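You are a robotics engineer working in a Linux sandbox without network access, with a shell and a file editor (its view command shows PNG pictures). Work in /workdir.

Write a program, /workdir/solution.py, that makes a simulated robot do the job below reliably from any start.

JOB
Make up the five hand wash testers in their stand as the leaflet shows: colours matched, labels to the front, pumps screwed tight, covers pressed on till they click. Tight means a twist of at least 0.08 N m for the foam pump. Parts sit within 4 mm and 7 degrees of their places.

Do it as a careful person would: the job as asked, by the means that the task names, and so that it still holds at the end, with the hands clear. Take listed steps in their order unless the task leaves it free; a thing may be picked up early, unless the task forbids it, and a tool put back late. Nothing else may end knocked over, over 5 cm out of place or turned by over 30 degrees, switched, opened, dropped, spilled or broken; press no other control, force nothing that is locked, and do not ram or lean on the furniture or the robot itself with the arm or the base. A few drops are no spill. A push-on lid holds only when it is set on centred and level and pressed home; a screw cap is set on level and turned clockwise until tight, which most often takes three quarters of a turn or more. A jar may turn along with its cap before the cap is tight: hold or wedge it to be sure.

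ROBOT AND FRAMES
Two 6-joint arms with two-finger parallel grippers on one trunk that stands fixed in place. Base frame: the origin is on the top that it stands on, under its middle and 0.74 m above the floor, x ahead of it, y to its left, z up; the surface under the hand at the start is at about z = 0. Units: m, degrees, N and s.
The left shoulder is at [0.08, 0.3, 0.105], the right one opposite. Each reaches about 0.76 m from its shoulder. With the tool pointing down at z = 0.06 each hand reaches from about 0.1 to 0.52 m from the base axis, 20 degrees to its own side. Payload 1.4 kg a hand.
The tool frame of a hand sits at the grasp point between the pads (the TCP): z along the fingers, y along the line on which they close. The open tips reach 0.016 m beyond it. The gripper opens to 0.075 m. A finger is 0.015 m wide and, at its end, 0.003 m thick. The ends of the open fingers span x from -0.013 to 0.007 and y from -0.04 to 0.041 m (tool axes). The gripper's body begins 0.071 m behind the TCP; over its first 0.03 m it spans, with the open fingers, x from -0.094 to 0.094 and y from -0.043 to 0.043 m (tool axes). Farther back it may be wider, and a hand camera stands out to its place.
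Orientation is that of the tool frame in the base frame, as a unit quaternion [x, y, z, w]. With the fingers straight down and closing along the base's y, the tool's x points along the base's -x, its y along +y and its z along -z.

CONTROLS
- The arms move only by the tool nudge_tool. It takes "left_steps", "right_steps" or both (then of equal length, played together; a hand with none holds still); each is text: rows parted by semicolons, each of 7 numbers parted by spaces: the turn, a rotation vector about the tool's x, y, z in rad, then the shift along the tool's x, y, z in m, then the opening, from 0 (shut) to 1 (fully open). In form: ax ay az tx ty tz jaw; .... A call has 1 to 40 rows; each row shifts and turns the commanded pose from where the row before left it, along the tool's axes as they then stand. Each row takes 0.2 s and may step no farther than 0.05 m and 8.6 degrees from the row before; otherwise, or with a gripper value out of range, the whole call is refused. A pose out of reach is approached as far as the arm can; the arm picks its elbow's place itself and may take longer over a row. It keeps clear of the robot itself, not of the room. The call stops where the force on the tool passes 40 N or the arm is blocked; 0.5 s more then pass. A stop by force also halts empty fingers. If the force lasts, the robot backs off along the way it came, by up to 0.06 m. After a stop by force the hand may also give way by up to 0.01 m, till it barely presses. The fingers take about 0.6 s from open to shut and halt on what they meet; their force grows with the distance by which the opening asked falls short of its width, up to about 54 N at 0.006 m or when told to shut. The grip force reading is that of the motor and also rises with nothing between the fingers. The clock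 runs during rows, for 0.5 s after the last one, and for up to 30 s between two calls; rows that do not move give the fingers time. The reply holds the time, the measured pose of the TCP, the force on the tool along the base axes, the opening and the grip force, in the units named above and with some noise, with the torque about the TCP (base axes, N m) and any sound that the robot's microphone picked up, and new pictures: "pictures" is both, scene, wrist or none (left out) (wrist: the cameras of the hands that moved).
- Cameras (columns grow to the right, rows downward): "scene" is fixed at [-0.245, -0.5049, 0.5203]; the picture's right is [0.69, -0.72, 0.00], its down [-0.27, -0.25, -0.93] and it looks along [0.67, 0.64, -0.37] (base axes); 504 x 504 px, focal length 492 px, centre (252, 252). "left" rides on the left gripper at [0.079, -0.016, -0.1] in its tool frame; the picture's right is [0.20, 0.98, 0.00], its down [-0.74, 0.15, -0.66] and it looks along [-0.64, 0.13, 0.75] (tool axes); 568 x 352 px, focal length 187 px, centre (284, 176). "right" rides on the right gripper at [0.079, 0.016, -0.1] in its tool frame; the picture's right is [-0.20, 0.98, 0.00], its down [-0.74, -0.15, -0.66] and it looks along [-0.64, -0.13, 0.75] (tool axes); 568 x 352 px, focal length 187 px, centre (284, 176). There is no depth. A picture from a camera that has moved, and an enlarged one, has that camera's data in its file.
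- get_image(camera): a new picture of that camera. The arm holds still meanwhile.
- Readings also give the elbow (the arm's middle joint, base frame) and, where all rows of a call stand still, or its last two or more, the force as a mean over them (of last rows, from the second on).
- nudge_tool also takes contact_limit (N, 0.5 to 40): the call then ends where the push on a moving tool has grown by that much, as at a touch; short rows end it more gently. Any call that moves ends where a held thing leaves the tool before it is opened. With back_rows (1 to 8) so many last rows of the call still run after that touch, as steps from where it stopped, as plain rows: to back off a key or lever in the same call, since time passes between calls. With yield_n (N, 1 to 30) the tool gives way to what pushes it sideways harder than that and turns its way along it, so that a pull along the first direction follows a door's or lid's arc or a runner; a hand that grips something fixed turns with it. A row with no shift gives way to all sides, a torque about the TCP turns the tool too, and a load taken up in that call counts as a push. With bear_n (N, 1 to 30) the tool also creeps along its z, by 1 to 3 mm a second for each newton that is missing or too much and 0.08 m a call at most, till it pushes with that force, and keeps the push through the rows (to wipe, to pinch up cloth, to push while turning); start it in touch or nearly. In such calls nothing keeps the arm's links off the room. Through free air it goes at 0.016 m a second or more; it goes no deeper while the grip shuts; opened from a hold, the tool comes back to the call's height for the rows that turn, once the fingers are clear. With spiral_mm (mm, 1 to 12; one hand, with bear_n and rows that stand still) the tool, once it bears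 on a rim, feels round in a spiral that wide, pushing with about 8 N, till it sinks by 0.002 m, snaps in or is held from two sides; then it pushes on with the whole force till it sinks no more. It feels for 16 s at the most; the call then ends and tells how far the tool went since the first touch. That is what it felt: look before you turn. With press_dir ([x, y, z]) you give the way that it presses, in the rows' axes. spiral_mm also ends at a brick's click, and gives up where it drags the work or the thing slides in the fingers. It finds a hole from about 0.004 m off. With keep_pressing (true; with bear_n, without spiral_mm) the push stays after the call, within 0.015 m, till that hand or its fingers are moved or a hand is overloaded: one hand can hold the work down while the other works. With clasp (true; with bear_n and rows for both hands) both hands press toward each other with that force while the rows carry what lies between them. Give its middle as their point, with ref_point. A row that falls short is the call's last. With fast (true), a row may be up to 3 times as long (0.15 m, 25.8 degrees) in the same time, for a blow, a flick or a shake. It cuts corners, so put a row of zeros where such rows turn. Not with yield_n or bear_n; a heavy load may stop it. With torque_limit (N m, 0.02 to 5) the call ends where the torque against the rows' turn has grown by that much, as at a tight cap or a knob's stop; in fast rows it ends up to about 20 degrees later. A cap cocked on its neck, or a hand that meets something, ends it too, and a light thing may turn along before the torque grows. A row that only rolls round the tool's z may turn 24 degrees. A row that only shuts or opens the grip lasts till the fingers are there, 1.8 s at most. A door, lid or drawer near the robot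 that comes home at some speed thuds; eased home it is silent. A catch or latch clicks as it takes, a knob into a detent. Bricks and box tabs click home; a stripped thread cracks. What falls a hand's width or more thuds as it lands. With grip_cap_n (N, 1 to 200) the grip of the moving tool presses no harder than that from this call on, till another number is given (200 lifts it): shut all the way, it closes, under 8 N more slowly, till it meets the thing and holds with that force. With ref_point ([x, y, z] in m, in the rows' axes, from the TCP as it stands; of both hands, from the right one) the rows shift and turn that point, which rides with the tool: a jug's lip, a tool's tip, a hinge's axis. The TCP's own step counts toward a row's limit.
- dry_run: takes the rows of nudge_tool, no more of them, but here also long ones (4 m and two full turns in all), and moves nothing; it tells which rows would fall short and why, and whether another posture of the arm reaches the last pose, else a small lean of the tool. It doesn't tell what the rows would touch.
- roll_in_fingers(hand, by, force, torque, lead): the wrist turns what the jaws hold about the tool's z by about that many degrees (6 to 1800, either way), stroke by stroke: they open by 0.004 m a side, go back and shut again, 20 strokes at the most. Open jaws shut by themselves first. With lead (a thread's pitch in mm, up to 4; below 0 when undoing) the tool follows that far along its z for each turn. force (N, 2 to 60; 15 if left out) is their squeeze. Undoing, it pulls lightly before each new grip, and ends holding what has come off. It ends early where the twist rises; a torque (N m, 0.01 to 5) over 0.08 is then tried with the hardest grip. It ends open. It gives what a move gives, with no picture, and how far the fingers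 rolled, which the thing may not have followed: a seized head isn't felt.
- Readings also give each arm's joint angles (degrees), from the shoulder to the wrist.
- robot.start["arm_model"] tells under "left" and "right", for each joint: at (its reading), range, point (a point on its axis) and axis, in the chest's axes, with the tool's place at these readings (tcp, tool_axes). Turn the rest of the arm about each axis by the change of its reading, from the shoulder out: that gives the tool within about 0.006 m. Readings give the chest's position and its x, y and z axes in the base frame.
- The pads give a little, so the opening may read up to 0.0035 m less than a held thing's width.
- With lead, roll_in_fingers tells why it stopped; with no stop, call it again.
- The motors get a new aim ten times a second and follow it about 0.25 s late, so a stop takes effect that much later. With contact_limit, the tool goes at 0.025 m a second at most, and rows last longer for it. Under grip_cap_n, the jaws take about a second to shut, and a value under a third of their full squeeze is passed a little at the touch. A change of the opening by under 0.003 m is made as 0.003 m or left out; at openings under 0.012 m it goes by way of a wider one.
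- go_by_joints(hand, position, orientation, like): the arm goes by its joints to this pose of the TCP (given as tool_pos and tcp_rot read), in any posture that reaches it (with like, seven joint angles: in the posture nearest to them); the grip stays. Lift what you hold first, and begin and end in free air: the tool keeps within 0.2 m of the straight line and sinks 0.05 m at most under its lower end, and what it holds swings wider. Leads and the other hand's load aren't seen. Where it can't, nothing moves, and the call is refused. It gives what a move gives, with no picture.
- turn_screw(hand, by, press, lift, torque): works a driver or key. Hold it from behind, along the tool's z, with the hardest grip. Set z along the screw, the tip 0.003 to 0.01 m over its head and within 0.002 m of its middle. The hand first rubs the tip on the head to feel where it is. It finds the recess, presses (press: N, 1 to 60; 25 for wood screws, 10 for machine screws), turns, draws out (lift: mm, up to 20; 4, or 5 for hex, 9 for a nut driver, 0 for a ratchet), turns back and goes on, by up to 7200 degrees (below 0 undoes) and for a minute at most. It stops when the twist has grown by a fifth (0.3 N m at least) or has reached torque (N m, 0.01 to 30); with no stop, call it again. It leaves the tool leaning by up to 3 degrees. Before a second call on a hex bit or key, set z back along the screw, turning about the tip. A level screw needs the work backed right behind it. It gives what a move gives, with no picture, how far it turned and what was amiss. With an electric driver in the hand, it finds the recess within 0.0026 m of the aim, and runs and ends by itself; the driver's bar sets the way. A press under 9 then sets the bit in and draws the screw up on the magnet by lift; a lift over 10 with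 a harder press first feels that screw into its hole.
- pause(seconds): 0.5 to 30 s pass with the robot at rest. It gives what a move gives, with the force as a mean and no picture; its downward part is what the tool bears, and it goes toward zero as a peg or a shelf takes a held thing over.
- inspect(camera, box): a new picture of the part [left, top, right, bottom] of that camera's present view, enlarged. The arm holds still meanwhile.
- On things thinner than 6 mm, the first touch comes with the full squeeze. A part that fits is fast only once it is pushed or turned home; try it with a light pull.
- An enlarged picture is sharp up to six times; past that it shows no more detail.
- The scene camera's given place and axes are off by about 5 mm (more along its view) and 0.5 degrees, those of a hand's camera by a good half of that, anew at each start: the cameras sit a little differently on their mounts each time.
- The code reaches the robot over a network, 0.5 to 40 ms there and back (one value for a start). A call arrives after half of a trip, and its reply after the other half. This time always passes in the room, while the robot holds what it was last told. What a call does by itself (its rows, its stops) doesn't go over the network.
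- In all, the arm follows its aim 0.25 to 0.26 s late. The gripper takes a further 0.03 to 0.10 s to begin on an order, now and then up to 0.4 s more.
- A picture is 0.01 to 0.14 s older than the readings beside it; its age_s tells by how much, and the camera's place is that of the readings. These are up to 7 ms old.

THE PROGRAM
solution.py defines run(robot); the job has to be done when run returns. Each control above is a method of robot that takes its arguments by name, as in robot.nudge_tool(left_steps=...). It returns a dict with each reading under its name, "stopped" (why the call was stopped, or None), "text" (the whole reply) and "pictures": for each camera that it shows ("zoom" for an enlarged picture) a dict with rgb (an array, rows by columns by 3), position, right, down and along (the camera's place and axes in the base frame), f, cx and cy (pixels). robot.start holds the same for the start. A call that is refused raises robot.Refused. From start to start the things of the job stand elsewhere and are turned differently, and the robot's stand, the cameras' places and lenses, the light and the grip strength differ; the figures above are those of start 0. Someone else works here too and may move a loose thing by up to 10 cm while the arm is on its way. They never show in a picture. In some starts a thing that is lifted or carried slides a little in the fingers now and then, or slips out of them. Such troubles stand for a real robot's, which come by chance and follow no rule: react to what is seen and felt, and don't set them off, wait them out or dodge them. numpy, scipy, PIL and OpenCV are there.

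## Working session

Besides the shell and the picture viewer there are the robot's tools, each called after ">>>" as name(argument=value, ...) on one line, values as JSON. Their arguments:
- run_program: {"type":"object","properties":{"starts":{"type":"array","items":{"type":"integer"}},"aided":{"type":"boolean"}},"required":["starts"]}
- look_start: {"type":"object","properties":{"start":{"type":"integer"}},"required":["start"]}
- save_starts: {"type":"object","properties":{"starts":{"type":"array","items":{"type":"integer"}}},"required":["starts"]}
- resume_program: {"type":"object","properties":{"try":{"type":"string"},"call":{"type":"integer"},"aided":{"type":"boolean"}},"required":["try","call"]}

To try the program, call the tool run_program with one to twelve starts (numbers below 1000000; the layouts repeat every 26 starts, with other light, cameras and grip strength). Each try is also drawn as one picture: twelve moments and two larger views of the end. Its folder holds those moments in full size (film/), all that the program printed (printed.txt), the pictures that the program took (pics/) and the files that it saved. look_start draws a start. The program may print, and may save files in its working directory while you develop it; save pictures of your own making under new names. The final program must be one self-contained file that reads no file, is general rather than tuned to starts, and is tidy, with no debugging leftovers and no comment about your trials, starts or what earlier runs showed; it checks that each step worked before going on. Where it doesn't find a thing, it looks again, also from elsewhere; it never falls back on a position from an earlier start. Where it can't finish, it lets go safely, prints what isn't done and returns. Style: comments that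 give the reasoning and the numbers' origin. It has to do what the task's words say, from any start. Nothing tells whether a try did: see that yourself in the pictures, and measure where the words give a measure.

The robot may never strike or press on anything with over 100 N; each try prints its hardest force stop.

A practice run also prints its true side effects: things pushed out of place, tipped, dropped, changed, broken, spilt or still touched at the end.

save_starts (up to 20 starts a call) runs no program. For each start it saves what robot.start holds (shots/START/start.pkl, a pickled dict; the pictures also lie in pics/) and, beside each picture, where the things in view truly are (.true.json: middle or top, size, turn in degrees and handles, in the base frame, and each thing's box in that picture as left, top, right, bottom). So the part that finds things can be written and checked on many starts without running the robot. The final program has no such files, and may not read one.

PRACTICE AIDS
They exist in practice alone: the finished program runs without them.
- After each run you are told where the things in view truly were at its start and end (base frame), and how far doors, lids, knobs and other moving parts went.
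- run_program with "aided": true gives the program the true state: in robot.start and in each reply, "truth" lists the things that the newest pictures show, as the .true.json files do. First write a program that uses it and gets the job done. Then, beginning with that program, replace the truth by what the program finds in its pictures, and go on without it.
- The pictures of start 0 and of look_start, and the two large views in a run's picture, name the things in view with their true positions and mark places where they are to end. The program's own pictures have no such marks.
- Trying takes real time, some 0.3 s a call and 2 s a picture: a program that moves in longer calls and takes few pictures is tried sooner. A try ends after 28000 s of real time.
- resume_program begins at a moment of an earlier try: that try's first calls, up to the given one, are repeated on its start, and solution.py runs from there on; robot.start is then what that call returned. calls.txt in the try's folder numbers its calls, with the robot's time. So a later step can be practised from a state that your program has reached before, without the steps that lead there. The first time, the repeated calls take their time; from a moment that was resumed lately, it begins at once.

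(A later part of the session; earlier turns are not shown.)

View /workdir/dev/m.png

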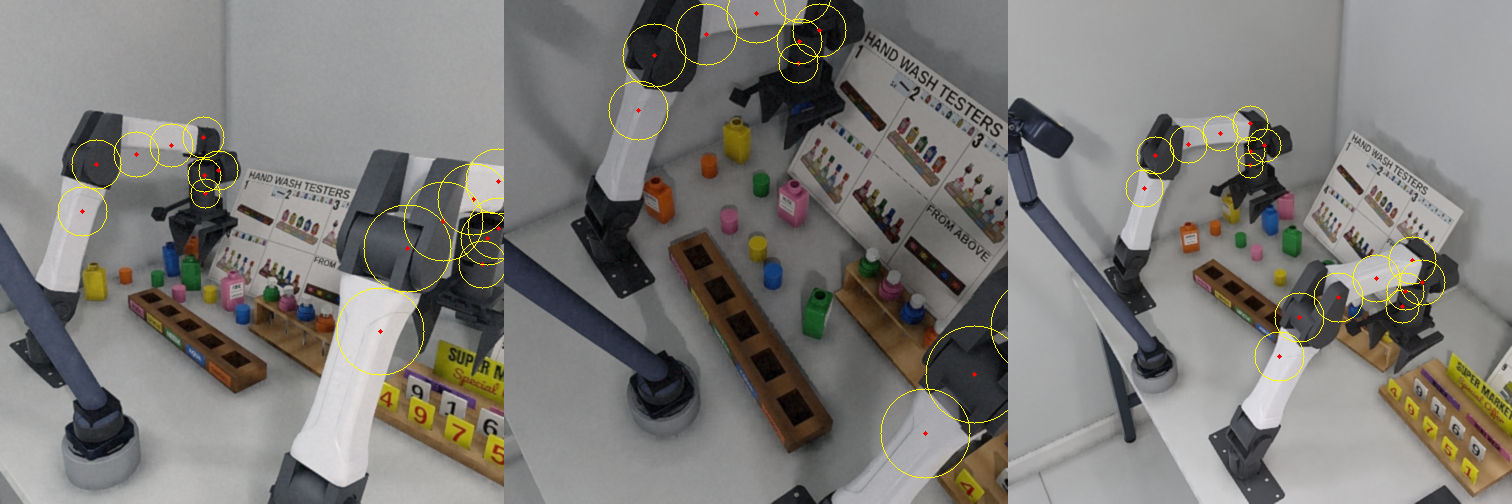

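```bash
cd /workdir && wc -l src/*.py && cat src/10_geom.py src/20_shapes.py
```

```text
   126 src/10_geom.py
   184 src/20_shapes.py
   189 src/30_picture.py
    81 src/40_chain.py
   186 src/50_belief.py
   242 src/60_arm.py
   172 src/70_search.py
   277 src/75_world.py
   285 src/80_plan.py
   176 src/85_survey.py
   115 src/90_handle.py
   176 src/95_job.py
  2209 total
import copy
import itertools
import math
from collections import namedtuple
from operator import itemgetter

import cv2
import numpy as np
from scipy.linalg import block_diag
from scipy.spatial import ConvexHull
from scipy.spatial.distance import cdist

MM = 0.001
DEG = math.pi / 180
UP = np.array([0.0, 0.0, 1.0])
FIRST = itemgetter(0)


class Trouble(Exception):
    """A step did not work out; the text says what was seen or felt."""


# ---------------------------------------------------------------- poses

def rot(vector):
    return cv2.Rodrigues(np.asarray(vector, float))[0]


def rotvec(R):
    """The rotation vector of R; the sine form keeps very small turns exact."""
    v = np.array([R[2, 1] - R[1, 2], R[0, 2] - R[2, 0], R[1, 0] - R[0, 1]]) / 2
    s, c = np.linalg.norm(v), (np.trace(R) - 1) / 2
    if c < -0.9:
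        return cv2.Rodrigues(np.ascontiguousarray(R))[0].ravel()
    return v * (math.atan2(s, c) / s) if s > 1e-9 else v


def from_quaternion(xyzw):
    sine = size(xyzw[:3])
    return rot(np.multiply(xyzw[:3], 2 * math.atan2(sine, xyzw[3]) / max(sine, 1e-9)))


def to_quaternion(R):
    vector = rotvec(R)
    return np.r_[vector * np.sinc(size(vector) / (2 * math.pi)) / 2, math.cos(size(vector) / 2)]


def pose(p=(0, 0, 0), R=None):
    T = np.eye(4)
    T[:3, 3] = p
    if R is not None:
        T[:3, :3] = R
    return T


def standing(x, y, z=0.0, yaw=0.0):
    return pose((x, y, z), rot(UP * yaw))


def inverse(T):
    return pose(-T[:3, :3].T @ T[:3, 3], T[:3, :3].T)


def place(T, points):
    return np.asarray(points) @ T[:3, :3].T + T[:3, 3]


def carried(frames, balls):
    """Balls (x, y, z, radius) given in each of an array of frames, in the base frame."""
    centres = balls[..., :3] @ frames[:, :3, :3].transpose(0, 2, 1) + frames[:, None, :3, 3]
    return np.concatenate([centres, np.broadcast_to(balls[..., 3:], centres.shape[:2] + (1,))], 2)


def shifted(T, by):
    """A pose, or an array of poses, moved along the base axes."""
    result = np.array(T)
    result[..., :3, 3] += by
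    return result


def backed(T, by):
    """A tool pose, or an array of them, drawn back along its fingers."""
    return T @ pose((0, 0, -by))


def twisted(T, twist):
    """T after a shift (first three) and a turn (last three) along its own axes."""
    return T @ pose(twist[:3], rot(twist[3:]))


def gap(A, B):
    """Shift and turn, along the base axes, that lead from A to B."""
    return np.r_[B[:3, 3] - A[:3, 3], rotvec(B[:3, :3] @ A[:3, :3].T)]


def moved(T, step):
    """T after a shift and turn along the base axes: undoes gap()."""
    return pose(T[:3, 3] + step[:3], rot(step[3:]) @ T[:3, :3])


def own_axes(T):
    """Maps a small motion along T's own axes to (shift at the base origin, turn)."""
    R, M = T[:3, :3], np.zeros((6, 6))
    M[:3, :3] = M[3:, 3:] = R
    M[:3, 3:] = np.cross(T[:3, 3], R.T).T
    return M


def yaw_of(T):
    return math.atan2(T[1, 0], T[0, 0])


def lean_of(T):
    return math.acos(np.clip(T[2, 2], -1, 1))


def wrap(angle):
    return (angle + math.pi) % (2 * math.pi) - math.pi


def unit(v):
    return v / np.linalg.norm(v)


def size(v):
    return float(np.linalg.norm(v))
# ---------------------------------------------------------------- shapes
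# Sizes in mm, measured in enlarged pictures. Each thing's frame is at the middle of its foot.

def ring(z, half_x, half_y=None, corner=None, n=8):
    """Points round a rounded rectangle, or a circle if only a radius is given."""
    half_y = half_x if half_y is None else half_y
    corner = half_x if corner is None else corner
    a = (np.arange(4 * n) + 0.5) * math.pi / (2 * n)
    c, s = np.cos(a), np.sin(a)
    x = np.sign(c) * (half_x - corner) + corner * c
    y = np.sign(s) * (half_y - corner) + corner * s
    return np.c_[x, y, np.full(4 * n, z)] * MM


class Solid:
    """A convex piece. Its corners give its outline, its faces tell what it hides.

    `look` names what its edge is told by: "own" paint, "wood", "white", "dark", or None for no edge.
    """

    def __init__(self, look, corners, coarse=None, rounding=0.0):
        self.look, self.corners, self.rounding = look, corners, rounding
        self.coarse = corners if coarse is None else coarse
        faces = ConvexHull(self.coarse).equations
        self.faces = faces[np.unique(np.round(faces, 4), axis=0, return_index=True)[1]]
        self.centre, self.half = (corners.max(0) + corners.min(0)) / 2, np.ptp(corners, axis=0) / 2

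    def hides(self, eye, points, margin):
        """Which lines of sight meet the piece, grown by margin: before their points, and at all."""
        normals = self.faces[:, :3]
        at_eye = normals @ eye + self.faces[:, 3] - margin
        rate = (points - eye) @ normals.T
        cross = -at_eye / np.where(np.abs(rate) < 1e-12, 1e-12, rate)
        enter = np.where(rate < 0, cross, 0).max(1)
        leave = np.where(rate >= 0, cross, np.inf).min(1)
        return (enter < leave) & (enter < 1), enter < leave

    def distance(self, points):
        """Signed distance from the upright, round-cornered box that encloses the piece."""
        x, y, z = (np.abs(points - self.centre) - self.half).T
        x, y = x + self.rounding, y + self.rounding
        side = np.hypot(np.maximum(x, 0), np.maximum(y, 0)) + np.minimum(np.maximum(x, y), 0) - self.rounding
        return np.hypot(np.maximum(side, 0), np.maximum(z, 0)) + np.minimum(np.maximum(side, z), 0)


def turned(look, *rings, at=(0, 0, 0)):
    fine, coarse = (np.vstack([ring(*r, n=n) for r in rings]) + np.multiply(at, MM) for n in (8, 3))
    return Solid(look, fine, coarse, max(r[-1] for r in rings if r[1] == max(w[1] for w in rings)) * MM)


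def block(look, x, y, z):
    return Solid(look, np.array([(a, b, c) for a in x for b in y for c in z]) * MM)


class Shape:
    """Convex pieces, and the rims of holes, which look darker inside."""

    def __init__(self, solids, rims=()):
        self.solids, self.rims = solids, rims
        self.corners = np.vstack([s.coarse for s in solids])
        self.low, self.high = self.corners.min(0), self.corners.max(0)
        self.outposts = np.pad(self.corners, ((0, 0), (0, 1)))    # the corners as balls without size
        self.middle = (self.low + self.high) / 2
        self.painted = [s for s in solids if s.look in ("own", "wood")]
        self.radius = np.linalg.norm(self.corners - self.middle, axis=1).max()

    def distance(self, points):
        return np.min([solid.distance(points) for solid in self.solids], 0)


# The leaflet's order of the pockets, from the left for someone who faces the tags. The tags are on
# the stand's -y face, and a bottle's label is on its own -y face.
COLOURS = ("pink", "yellow", "green", "blue", "orange")
POCKET_PITCH, STAND_TOP = 76 * MM, 34 * MM
POCKET_X = dict(zip(COLOURS, np.arange(-2, 3) * POCKET_PITCH))
STAND = Shape([block("wood", (-195, 195), (-34.8, 34.8), (0, 34))],
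              [np.array([(x + a * 23.8 * MM, b * 16.8 * MM, STAND_TOP) for a, b in ((1, 1), (-1, 1), (-1, -1), (1, -1))])
               for x in POCKET_X.values()])
RACK = Shape([block("wood", (-125, 125), (-40, 40), (0, 6)), block("wood", (-125, 125), (-22, 22), (6, 72))])
RACK_PITCH = 50 * MM
BOTTLE = Shape([turned("own", (0, 20.7, 13.6, 2.6), (2, 22.8, 15.7, 3.6), (70.5, 22.8, 15.7, 3.6),
                       (72.7, 20.8, 13.7, 2.6), (74, 11.5)),
                turned("own", (72, 11.5), (85.5, 11.5), (86.5, 10.8))], [ring(86.5, 8.4)])
# From the tip up: tube, chamber, collar, the tier that takes the cover, stem and head.
PUMP = Shape([turned("white", (0, 2), (42, 2)), turned("white", (40, 2), (46, 6), (57.5, 6)),
              turned("own", (57.5, 16.2), (58.5, 16.7), (72.3, 16.7), (73.3, 16)),
              turned("own", (72.3, 13.3), (80.6, 13.3), (82.1, 12.1)),
              turned(None, (82.1, 5), (90.6, 5)), turned("white", (90.6, 9), (100.6, 9), (101.6, 8))])
COVER = Shape([turned("own", (0, 15.5), (33.5, 15.5), (34.2, 14.8))])
COVER_TOP = UP * COVER.high[2]

# The hand, in the tool frame. A finger's pad lies in y = 0: rows of z, its back edge's x, its thickness.
FINGER = np.array([(14.5, -6.1, 1.75), (-14, -27.5, 7.1), (-37, -43.3, 16.9), (-57, -90, 23), (-74, -90, 25)])
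FINGER_FRONT = 7.0
HAND = Shape([block(None, (-95, 7), (-48, 48), (-110, -70)), turned(None, (-175, 30), (-94, 30), at=(-44, 0, 0))])
LENS = Shape([block(None, (-16, 16), (-16, 16), (-30, 2))])
FULL_OPENING = 0.075


def finger_shape(side):
    cuts = [[(x, side * y, z) for x, y in ((FINGER_FRONT, 0), (FINGER_FRONT, thick), (back, 0), (back, 1.75))]
            for z, back, thick in FINGER]
    return Shape([Solid(look, np.array(a + b) * MM) for look, a, b in zip(("dark", "dark", None, None), cuts, cuts[1:])])


def shut_hand():
    """Balls that fill the shut hand: x, y, z, radius, and the side to which each goes as the hand opens.

    The last one is the camera's, counted from its lens.
    """
    balls = []
    for z, count in ((13.5, 2), (7, 3), (0, 3), (-8, 3), (-17, 4), (-28, 4), (-42, 4), (-60, 5)):
        back, thick = (np.interp(-z, -FINGER[:, 0], column) for column in FINGER[:, 1:].T)
        radius = max(thick / 2, 2.0)
        balls += [(x, side * thick / 2, z, radius, side) for side in (1, -1)
                  for x in np.linspace(back + radius, FINGER_FRONT - radius, count)]
    balls += [(x, y, -86, 17, 0) for x in (-82, -56, -30, -6) for y in (-32, 0, 32)]
    balls += [(-44, 0, -120, 34, 0), (-44, 0, -160, 38, 0), (20, 0, -120, 14, 0), (55, 0, -118, 18, 0), (9, 0, -12, 23, 0)]
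    return np.array(balls) * (MM, MM, MM, MM, 1)


def hand_balls(openings):
    """The hand's balls (x, y, z, radius) for each of the openings."""
    balls = np.tile(SHUT_HAND[:, :4], (len(openings), 1, 1))
    balls[..., 1] += np.outer(openings, SHUT_HAND[:, 4]) / 2
    return balls


SHUT_HAND = shut_hand()
DOWN = np.diag([-1.0, 1.0, -1.0])
PAD = np.array([0.0, 0.0, 8 * MM])    # the spot between the pads that goes onto a thing's axis
TIP_CORNERS = np.array([(-5.0, 0.0, 16.0), (7.0, 0.0, 16.0)]) * MM    # of the shut fingers' end


def tool_pose(p, heading, tilt):
    """A pose whose fingers point down, tilted about the closing line toward the heading."""
    return pose(p, rot(UP * heading) @ rot((0, -tilt, 0)) @ DOWN)


def yaws(frame, step_deg, span_deg=360):
    """A frame turned about the upright through the base origin, in even steps."""
    return np.array([standing(0, 0, 0, a * DEG) @ frame for a in range(0, span_deg, step_deg)])


class Kind:
    """What bottles, pumps and covers each have in common (mm, degrees, N).

    holds: where the pads may close on it, the usual place first: height, heading, width, and a cost for a
    poor hold. A round thing has one heading and may be spun to any. rests: the ways in which it stands
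    or lies, the proper one first: the usual hold's height then, and the turn. stops: those of them in which
    it may be put down. seat: its final height over its base's foot. gates: the heights over the seat at
    which it is checked on the way in, each with the sideways error allowed there, which is small just
    above a tight fit, and with the height over which it must have been caught on a rim.
    """

    def __init__(self, name, shape, holds, squeeze, rests, stops, seat, gates):
        self.name, self.shape, self.squeeze = name, shape, squeeze
        self.grip, self.seat, self.gates = UP * holds[0][0] * MM, seat * MM, np.multiply(gates, MM)
        self.rests = [pose(UP * height * MM, rot(np.multiply(turn, DEG))) @ pose(-self.grip) for height, *turn in rests]
        self.stops = [self.rests[k] for k in stops]
        self.round = not any(hold[1] for hold in holds)
        self.spins = yaws(np.eye(4), 15 if self.round else 360)
        height, heading, width, cost, tilt = np.array([(*hold, tilt) for hold in holds for tilt in range(-140, 141, 10)]).T
        grasps = backed(np.array([tool_pose(UP * z * MM, a * DEG, b * DEG) for z, a, b in zip(height, heading, tilt)]), PAD[2])
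        # On a thin place the fingers must not meet a thicker one.
        balls = carried(grasps, hand_balls((width + 4) * MM)[:, :-1])
        free = np.array([(shape.distance(each[:, :3]) > each[:, 3]).all() for each in balls])
        self.grasps, self.widths, self.costs = grasps[free], width[free] * MM, cost[free]


# The usual holds leave the fingertips clear of the stand, the rack's top and the pump's collar. A bottle in a
# tight corner is taken by its neck, which allows any heading. A pump that lies too near something for a
# finger to pass its collar is taken by its head or its tube. It lies on the collar's upper edge and on its
# head, with the tube 16 degrees up.
BOTTLES = Kind("bottle", BOTTLE, holds=[(52, 0, 31.7, 0), (52, 90, 45.6, 0), (52, 180, 31.7, 0), (52, 270, 45.6, 0),
                                        *((84.5, heading, 22, 3.5) for heading in range(0, 360, 30))],
               squeeze=20, rests=[(52, 0, 0, 0), (16, 90, 0, 0), (23, 0, 90, 0)], stops=[0],
               seat=8, gates=[(33, 1, 60), (14, 4, 22), (0, 4, 9)])
PUMPS = Kind("pump", PUMP, holds=[(69.5, 0, 33.4, 0), (96.5, 0, 19, 5), (15, 0, 4, 3), (28, 0, 4, 3)],
             squeeze=15, rests=[(83.5, 0, 0, 0), (16.8, 0, 106, 0)], stops=[1],
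             seat=16.5, gates=[(77, 2.5, 100), (17, 1, 22), (10, 5, 15)])
COVERS = Kind("cover", COVER, holds=[(20, 0, 31, 0)],
              squeeze=8, rests=[(20, 0, 0, 0), (15.5, 0, 90, 0)], stops=[0, 1],
              seat=74.4, gates=[(33, 1.3, 60), (13, 1, 19), (1, 4, 6)])
```

```bash
cd /workdir && cat src/40_chain.py src/60_arm.py
```

```text
# ---------------------------------------------------------------- kinematics

REAL_JOINTS = [0, 1, 3, 4, 5, 6]    # the third of the seven readings is a dummy


def turns(axis, angles):
    """Rotation matrices about one axis for an array of angles."""
    K = np.cross(np.eye(3), axis)
    a = np.asarray(angles)[..., None, None]
    return np.eye(3) + np.sin(a) * K + (1 - np.cos(a)) * (K @ K)


def spin(R, v):
    return (R @ np.asarray(v)[..., None])[..., 0]


def angle_about(axis, a, b):
    """The turn about axis that brings a in line with b."""
    return np.arctan2(np.cross(a, b) @ axis, (a * b).sum(-1) - (a @ axis) * (b @ axis))


class Chain:
    """One arm's geometry as the robot describes it. All methods take whole arrays of poses."""

    def __init__(self, model, chest):
        self.at = np.radians(model["at"])[REAL_JOINTS]
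        self.low, self.high = np.radians(model["range"])[REAL_JOINTS].T
        self.points = np.array(model["point"])[REAL_JOINTS] + chest
        self.axes = np.array([unit(a) for a in np.array(model["axis"])[REAL_JOINTS]])
        self.home = pose(np.add(model["tcp"], chest), rot(rotvec(np.array(model["tool_axes"]).T)))
        # The last two axes cross in the plane of the arm, which allows a solution in closed form.
        self.wrist = self.points[5] + self.axes[5] * ((self.points[4] - self.points[5]) @ self.axes[5])
        # A straight elbow and a wrist turned square to the arm lose a freedom: keep well short of both.
        straight = self.at[2] - angle_about(self.axes[1], *np.diff(self.points[1:4], axis=0))
        self.low[2] = straight + 15 * DEG
        self.low[4] += 12 * DEG
        self.high[4] -= 12 * DEG

    def links(self, q):
        """How each link has moved from where the model shows it."""
        T = np.zeros(q.shape + (4, 4))
        for i in range(6):
            R = turns(self.axes[i], q[..., i] - self.at[i])
            T[..., i, :3, :3], T[..., i, :3, 3], T[..., i, 3, 3] = R, self.points[i] - R @ self.points[i], 1
            if i:
                T[..., i, :, :] = T[..., i - 1, :, :] @ T[..., i, :, :]
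        return T

    def forward(self, q):
        return self.links(q)[..., 5, :, :] @ self.home

    def screws(self, q, about=np.zeros(3)):
        """Shift of the point `about` and turn of the hand for a unit turn of each joint (6 by 6)."""
        T = self.links(q)
        axes = spin(T[:, :3, :3], self.axes)
        points = spin(T[:, :3, :3], self.points) + T[:, :3, 3]
        return np.vstack([np.cross(axes, about - points).T, axes.T])

    def solve(self, T):
        """Joint angles, elbow up, for tool poses; not a number where a pose is too far off."""
        (p1, p2, p3, p4, _, _), (a1, a2, _, _, a5, a6) = self.points, self.axes
        D = T @ inverse(self.home)
        wrist = D[..., :3, :3] @ self.wrist + D[..., :3, 3]
        t1 = angle_about(a1, self.wrist - p1, wrist - p1)
        back = turns(a1, -t1)
        R = back @ D[..., :3, :3]
        side, across = a2 @ a6, a2 @ np.cross(a5, a6)
        t5 = (np.arcsin(np.clip((R @ a6) @ a2, -1, 1)) - math.asin(side)) * np.sign(across)
        R5 = turns(a5, t5)
        pitch = angle_about(a2, R5 @ a6, R @ a6)
        t6 = angle_about(a6, a2 @ R, a2 @ R5)
        reach = spin(back, wrist - p1) + p1 - turns(a2, pitch) @ (self.wrist - p4) - p2
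        upper, fore = p3 - p2, p4 - p3
        bend = ((reach ** 2).sum(-1) - upper @ upper - fore @ fore) / (2 * size(upper) * size(fore))
        t3 = np.arccos(np.where(np.abs(bend) < 1, bend, np.nan)) - angle_about(a2, upper, fore)
        t2 = angle_about(a2, upper + turns(a2, t3) @ fore, reach)
        return self.at + np.stack([t1, t2, t3, wrap(pitch - t2 - t3), t5, t6], -1)

    def room(self, q):
        """How far the tightest joint is from its end; below 0 where there is no solution."""
        return np.nan_to_num(np.minimum(q - self.low, self.high - q).min(-1), nan=-1.0)
# ---------------------------------------------------------------- an arm

# Measured on the arms, shoulder to wrist: the joints' springs (N m / rad), how far friction leaves each
# short of its aim, and the play between its motor, which is read, and its link.
STIFFNESS = np.array([80.0, 80.0, 80.0, 10.0, 10.0, 10.0])
DEADBAND = np.array([0.4, 0.68, 0.62, 0.66, 0.55, 0.5]) * DEG
PLAY = np.array([0.15, 0.05, 0.04, 0.04, 0.12, 0.09]) * DEG
# How far the readings are off for good, and how far that wanders with the posture.
OFFSET = np.array([0.8, 0.8, 0.8, 3.5, 3.5, 3.5]) * DEG
SLACK = np.array([0.1, 0.1, 0.1, 0.18, 0.18, 0.18]) * DEG
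ROW_SHIFT, ROW_TURN = 0.033, 7.2 * DEG    # a row may take 0.05 m and 8.6 degrees; the rest is for the lead


class Stopped(Trouble):
    """The robot ended a move early."""


class Arm:
    """One arm. The poses it is given and tells are true ones, as far as the filter knows them.

    Its state in the filter: six joint offsets, six slacks that fade as it moves, and a shift.
    """

    def __init__(self, robot, side, belief, lens_frame):
        self.robot, self.side, self.belief = robot, side, belief
        self.sign = 1 if side == "left" else -1
        self.chain = Chain(robot.start["arm_model"][side], np.array(robot.start["chest position"]))
        self.state, self.q, self.play = np.zeros(15), self.chain.at.copy(), np.zeros(6)
        self.sag = np.zeros(6)
        self.opening, self.held, self.partner, self.sounds = FULL_OPENING, None, None, ""
        belief.admit(self, np.r_[OFFSET, SLACK, [3 * MM] * 3])
        self.fingers = [Thing(finger_shape(s), parent=self) for s in (1, -1)]
        self.limbs = [self.limb(k) for k in (1, 2, 3)]
        self.read(robot.start)
        self.aim, self.aim_known = self.q, False
        self.lens = belief.admit(Thing(LENS, inverse(self.frame) @ lens_frame, self), [2.5 * MM] * 3 + [0.3 * DEG] * 3)
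        self.body = self.fingers + self.limbs + [self.lens, Thing(HAND, np.eye(4), self)]

    def limb(self, k):
        """The link after joint k as a rod, 45 mm in radius."""
        a, b = self.chain.points[k:k + 2]
        limb = Thing(Shape([turned(None, (-40, 45), (size(b - a) / MM + 40, 45))]))
        across = np.cross(UP, unit(b - a))
        limb.link, limb.home = k, pose(a, rot(unit(across) * math.acos(unit(b - a)[2])))
        return limb

    # ---- where it is

    def adjust(self, state, step):
        self.state = state + step
        self.offsets = self.state[:6] + self.state[6:12]
        self.angles = self.q + self.offsets - PLAY * self.play
        # Whatever the offsets, the hand starts within millimetres of where it is read.
        at_start = self.chain.forward(self.chain.at + self.state[:6])[:3, 3]
        self.shift = self.state[12:] + self.chain.home[:3, 3] - at_start
        self.frame, self.rates = shifted(self.chain.forward(self.angles), self.shift), None

    def motion(self, n):
        if self.rates is None:
            screws = self.chain.screws(self.angles, -self.shift)
            at_start = self.chain.screws(self.chain.at + self.state[:6], self.chain.home[:3, 3])
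            self.rates = np.hstack([screws - np.eye(6, 3) @ at_start[:3], screws, np.eye(6, 3)])
        M = np.zeros((6, n))
        M[:, self.slot] = self.rates
        return M

    def read(self, reply):
        self.reply = reply
        # The angles come rounded to 0.1 degrees; the pose, good to 0.1 mm, sharpens them.
        q = np.radians(self.reading("joint angles"))[REAL_JOINTS]
        told = pose(self.reading("tool_pos"), from_quaternion(self.reading("tcp_rot")))
        weight = 1 / np.array([0.1 * MM] * 3 + [0.06 * DEG] * 3)
        J = self.chain.screws(q, told[:3, 3]) * weight[:, None]
        q += np.linalg.solve(J.T @ J + np.eye(6) / (0.04 * DEG) ** 2, J.T @ (weight * gap(self.chain.forward(q), told)))
        turn, self.q = q - self.q, q
        self.play = np.clip(self.play + turn / (0.25 * DEG), -1, 1)
        keep = 0.98 * np.exp(-np.abs(turn).sum() / (40 * DEG) - np.minimum(np.abs(turn) / (3 * DEG), 0.1))
        slack, P = np.arange(6, 12) + self.slot.start, self.belief.P
        P[slack, :] *= keep[:, None]
        P[:, slack] *= keep
        P[slack, slack] += SLACK ** 2 * (1 - keep ** 2)
        P[slack - 6, slack - 6] += (SLACK / 4) ** 2 * (1 - keep ** 2)
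        self.adjust(self.state * np.r_[np.ones(6), keep, np.ones(3)], 0)
        self.width = self.reading("width")
        for finger, side in zip(self.fingers, (1, -1)):
            finger.state = pose((0, side * self.width / 2, 0))
        links = self.chain.links(self.angles)
        for limb in self.limbs:
            limb.state = shifted(links[limb.link] @ limb.home, self.shift)

    def heed(self, reply):
        """Takes in a reply for both arms: one at rest still creeps, by some 2 mm in two minutes."""
        self.read(reply)
        self.partner.read(reply)

    def reading(self, name):
        return self.reply[f"{self.side}_{name}"]

    def solve(self, T):
        """The readings at which the hand truly has these poses."""
        return self.chain.solve(shifted(T, -self.shift)) - self.offsets

    def forward(self, q):
        return shifted(self.chain.forward(q + self.offsets), self.shift)

    def balls(self, q, opening):
        """Balls that fill hand and arm, for an array of readings and openings: (poses, balls, 4)."""
        hand = hand_balls(np.broadcast_to(opening, len(q)))
        hand[:, -1, :3] += self.lens.state[:3, 3]
        links = shifted(self.chain.links(q + self.offsets), self.shift)
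        p = self.chain.points
        arm = [carried(links[:, k], np.r_[point, 0.045][None])
               for k, point in ((1, (p[1] + 2 * p[2]) / 3), (2, p[2]), (2, (2 * p[2] + p[3]) / 3),
                                (2, (p[2] + 2 * p[3]) / 3), (2, p[3]), (3, p[4]))]
        return np.concatenate([carried(links[:, 5] @ self.chain.home, hand)] + arm, 1)

    # ---- how it moves

    def steps(self, start, end):
        """Joint aims that lead from start to end, each within one row's reach of the last."""
        step = gap(*self.chain.forward(np.array([start, end])))
        if size(step[:3]) < 0.048 and size(step[3:]) < 8.4 * DEG:
            return [end]
        return self.steps(start, (start + end) / 2) + self.steps((start + end) / 2, end)

    def as_text(self, aims):
        """The robot's rows for going from the first of the joint aims through the others."""
        poses = self.chain.forward(np.array(aims))
        rows = [(*rotvec(D[:3, :3]), *D[:3, 3], self.opening / FULL_OPENING) for D in np.linalg.inv(poses[:-1]) @ poses[1:]]
        return {f"{self.side}_steps": "; ".join(" ".join(f"{v:.6f}" for v in row) for row in rows)}

    def send(self, aims, **options):
        """Plays one row for each set of joint aims, or several where one would be too long."""
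        path = [self.aim]
        for aim in aims:
            path += self.steps(path[-1], aim)
        for first in range(0, len(path) - 1, 40):
            stretch = path[first:first + 41]
            self.heed(self.robot.nudge_tool(**self.as_text(stretch), pictures="none", **options))
            self.aim, stopped = stretch[-1], self.reply["stopped"]
            self.sounds += "".join(line for line in self.reply["text"].splitlines() if line.startswith("heard"))
            if stopped:
                self.aim, self.aim_known = self.q, False
                raise Stopped(f"the {self.side} arm stopped: {stopped}")
            if self.held and self.empty:
                raise Trouble(f"the {self.held.name} has slipped out")

    def rehearse(self, path):
        """Asks the robot whether it would follow a path: if it swerves round itself, it may hit other things."""
        self.learn_aim()
        rows = self.rows(np.vstack([self.q, path]), 1.0)[1:]
        rows = rows[::-1][::math.ceil(len(rows) / 40)][::-1]
        if "every row is in reach" not in self.robot.dry_run(**self.as_text([self.aim, *rows]))["text"]:
            raise Trouble(f"the {self.side} arm would come too near the robot itself")

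    @property
    def empty(self):
        """Whether the fingers are nearer together than the thinnest hold, a pump's tube, lets them come."""
        return self.width < 1.6 * MM

    def learn_aim(self):
        """Rows count from the last aim, which is not told. A move by joints to where it is sets it."""
        if not self.aim_known:
            here, T = self.q, self.chain.forward(self.q)
            try:
                self.heed(self.robot.go_by_joints(hand=self.side, position=T[:3, 3].tolist(),
                                                  orientation=to_quaternion(T[:3, :3]).tolist()))
                self.aim, self.aim_known = here, True
            except self.robot.Refused:
                self.aim = here

    def rows(self, path, pace):
        """A path through joint readings, cut into rows of even speed."""
        fine = np.vstack([np.linspace(a, b, 8, endpoint=False) for a, b in zip(path, path[1:])] + [path[-1]])
        poses = self.chain.forward(fine)
        shift = np.linalg.norm(np.diff(poses[:, :3, 3], axis=0), axis=1) / ROW_SHIFT
        turn = np.linalg.norm(np.diff(poses[:, :3, :3], axis=0), axis=(1, 2)) / math.sqrt(2) / ROW_TURN
        run = np.r_[0, np.cumsum(np.maximum(shift, turn))] / pace
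        marks = np.linspace(0, run[-1], math.ceil(run[-1] + 1e-6) + 1)
        return np.array([np.interp(marks, run, joint) for joint in fine.T]).T

    def follow(self, path, pace=1.0, free=True, **options):
        """Runs along joint readings, each aim leading by the joint's deadband, and rests without strain.

        What the joints then miss by in free air is partly the arm's weight, and is allowed for next time.
        """
        if self.chain.room(np.array(path)).min() < min(self.chain.room(self.q), 0) - 1 * DEG:
            raise Trouble(f"a pose is out of the {self.side} arm's reach")
        self.learn_aim()
        rows = self.rows(np.vstack([self.q, path]), pace)
        aims = rows[1:] + np.clip(np.diff(rows, axis=0) / (0.1 * DEG), -1, 1) * DEADBAND
        aims = np.vstack([aims, aims[-1], aims[-1], rows[-1]]) + self.sag
        self.send(np.clip(aims, self.chain.low, self.chain.high), **options)
        # In free air the hand comes to rest within 8 mm of its aim.
        miss = size(gap(*self.chain.forward(np.array([self.q, rows[-1]])))[:3])
        if np.abs(rows[-1] - self.q).max() > 8 * DEG or (free and miss > 11 * MM):
            self.aim, self.aim_known = self.q, False
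            raise Stopped(f"the {self.side} arm was held up")
        if free:
            ran = np.abs(rows[-1] - rows[max(len(rows) - 4, 0)]) > 0.3 * DEG
            self.sag = np.clip(self.sag + 0.3 * ran * (rows[-1] - self.q), -1.5 * DEG, 1.5 * DEG)

    def line(self, goal, pace=1.0, free=True):
        """Goes straight to a pose."""
        step = gap(self.frame, goal)
        shares = np.linspace(0, 1, 2 + int(size(step[:3]) / (10 * MM) + size(step[3:]) / (4 * DEG)))[1:]
        path = self.solve(np.array([moved(self.frame, step * share) for share in shares]))
        # A motor has to cross its play before the link follows.
        way = np.clip((path[-1] + self.offsets - self.angles) / (0.1 * DEG), -1, 1)
        self.follow(path + PLAY * np.where(np.abs(way) == 1, way, self.play), pace, free)

    def eased(self, T, room=3 * DEG):
        """The readings for a pose, leant outward as little as the wrist's range demands; None if that fails."""
        outward = unit((T[:3, 3] - self.chain.points[0]) * (1, 1, 0))
        q = self.solve(np.array([moved(T, np.r_[0, 0, 0, np.cross(outward, UP) * a * DEG]) for a in range(0, 61, 2)]))
        q[:, 5] = np.clip(q[:, 5], self.chain.low[5] + room, self.chain.high[5] - room)
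        good = self.chain.room(q) > 0.99 * room
        return q[good.argmax()] if good.any() else None

    def retreat(self, step, pace=0.5):
        """Shifts the hand out of a tight spot, as far and as straight as the arm allows."""
        path = [self.eased(shifted(self.frame, step * share), 0.5 * DEG) for share in np.linspace(0, 1, 7)[1:]]
        self.follow([self.q] + [q for q in path if q is not None], pace, free=False)

    def back_off(self, distance):
        self.retreat(-distance * self.frame[:3, 2])

    def settle(self, goal, tolerance, point=(0, 0, 0)):
        """Corrects until a point (tool frame) is within the tolerance of where the goal puts it."""
        for attempt in range(6):
            miss = size(place(goal, point) - place(self.frame, point)) + 0.02 * size(gap(self.frame, goal)[3:])
            if miss < tolerance:
                break
            if attempt > 1 and miss > tolerance + 3 * MM:
                raise Trouble(f"something is in the {self.side} hand's way")
            if attempt < 5:
                self.line(goal)

    def jaws(self, opening, force=None):
        """Opens or shuts at rest; the fingers need about a second."""
        self.opening = opening
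        self.send(np.tile(self.aim, (5, 1)), **({"grip_cap_n": force} if force else {}))
```

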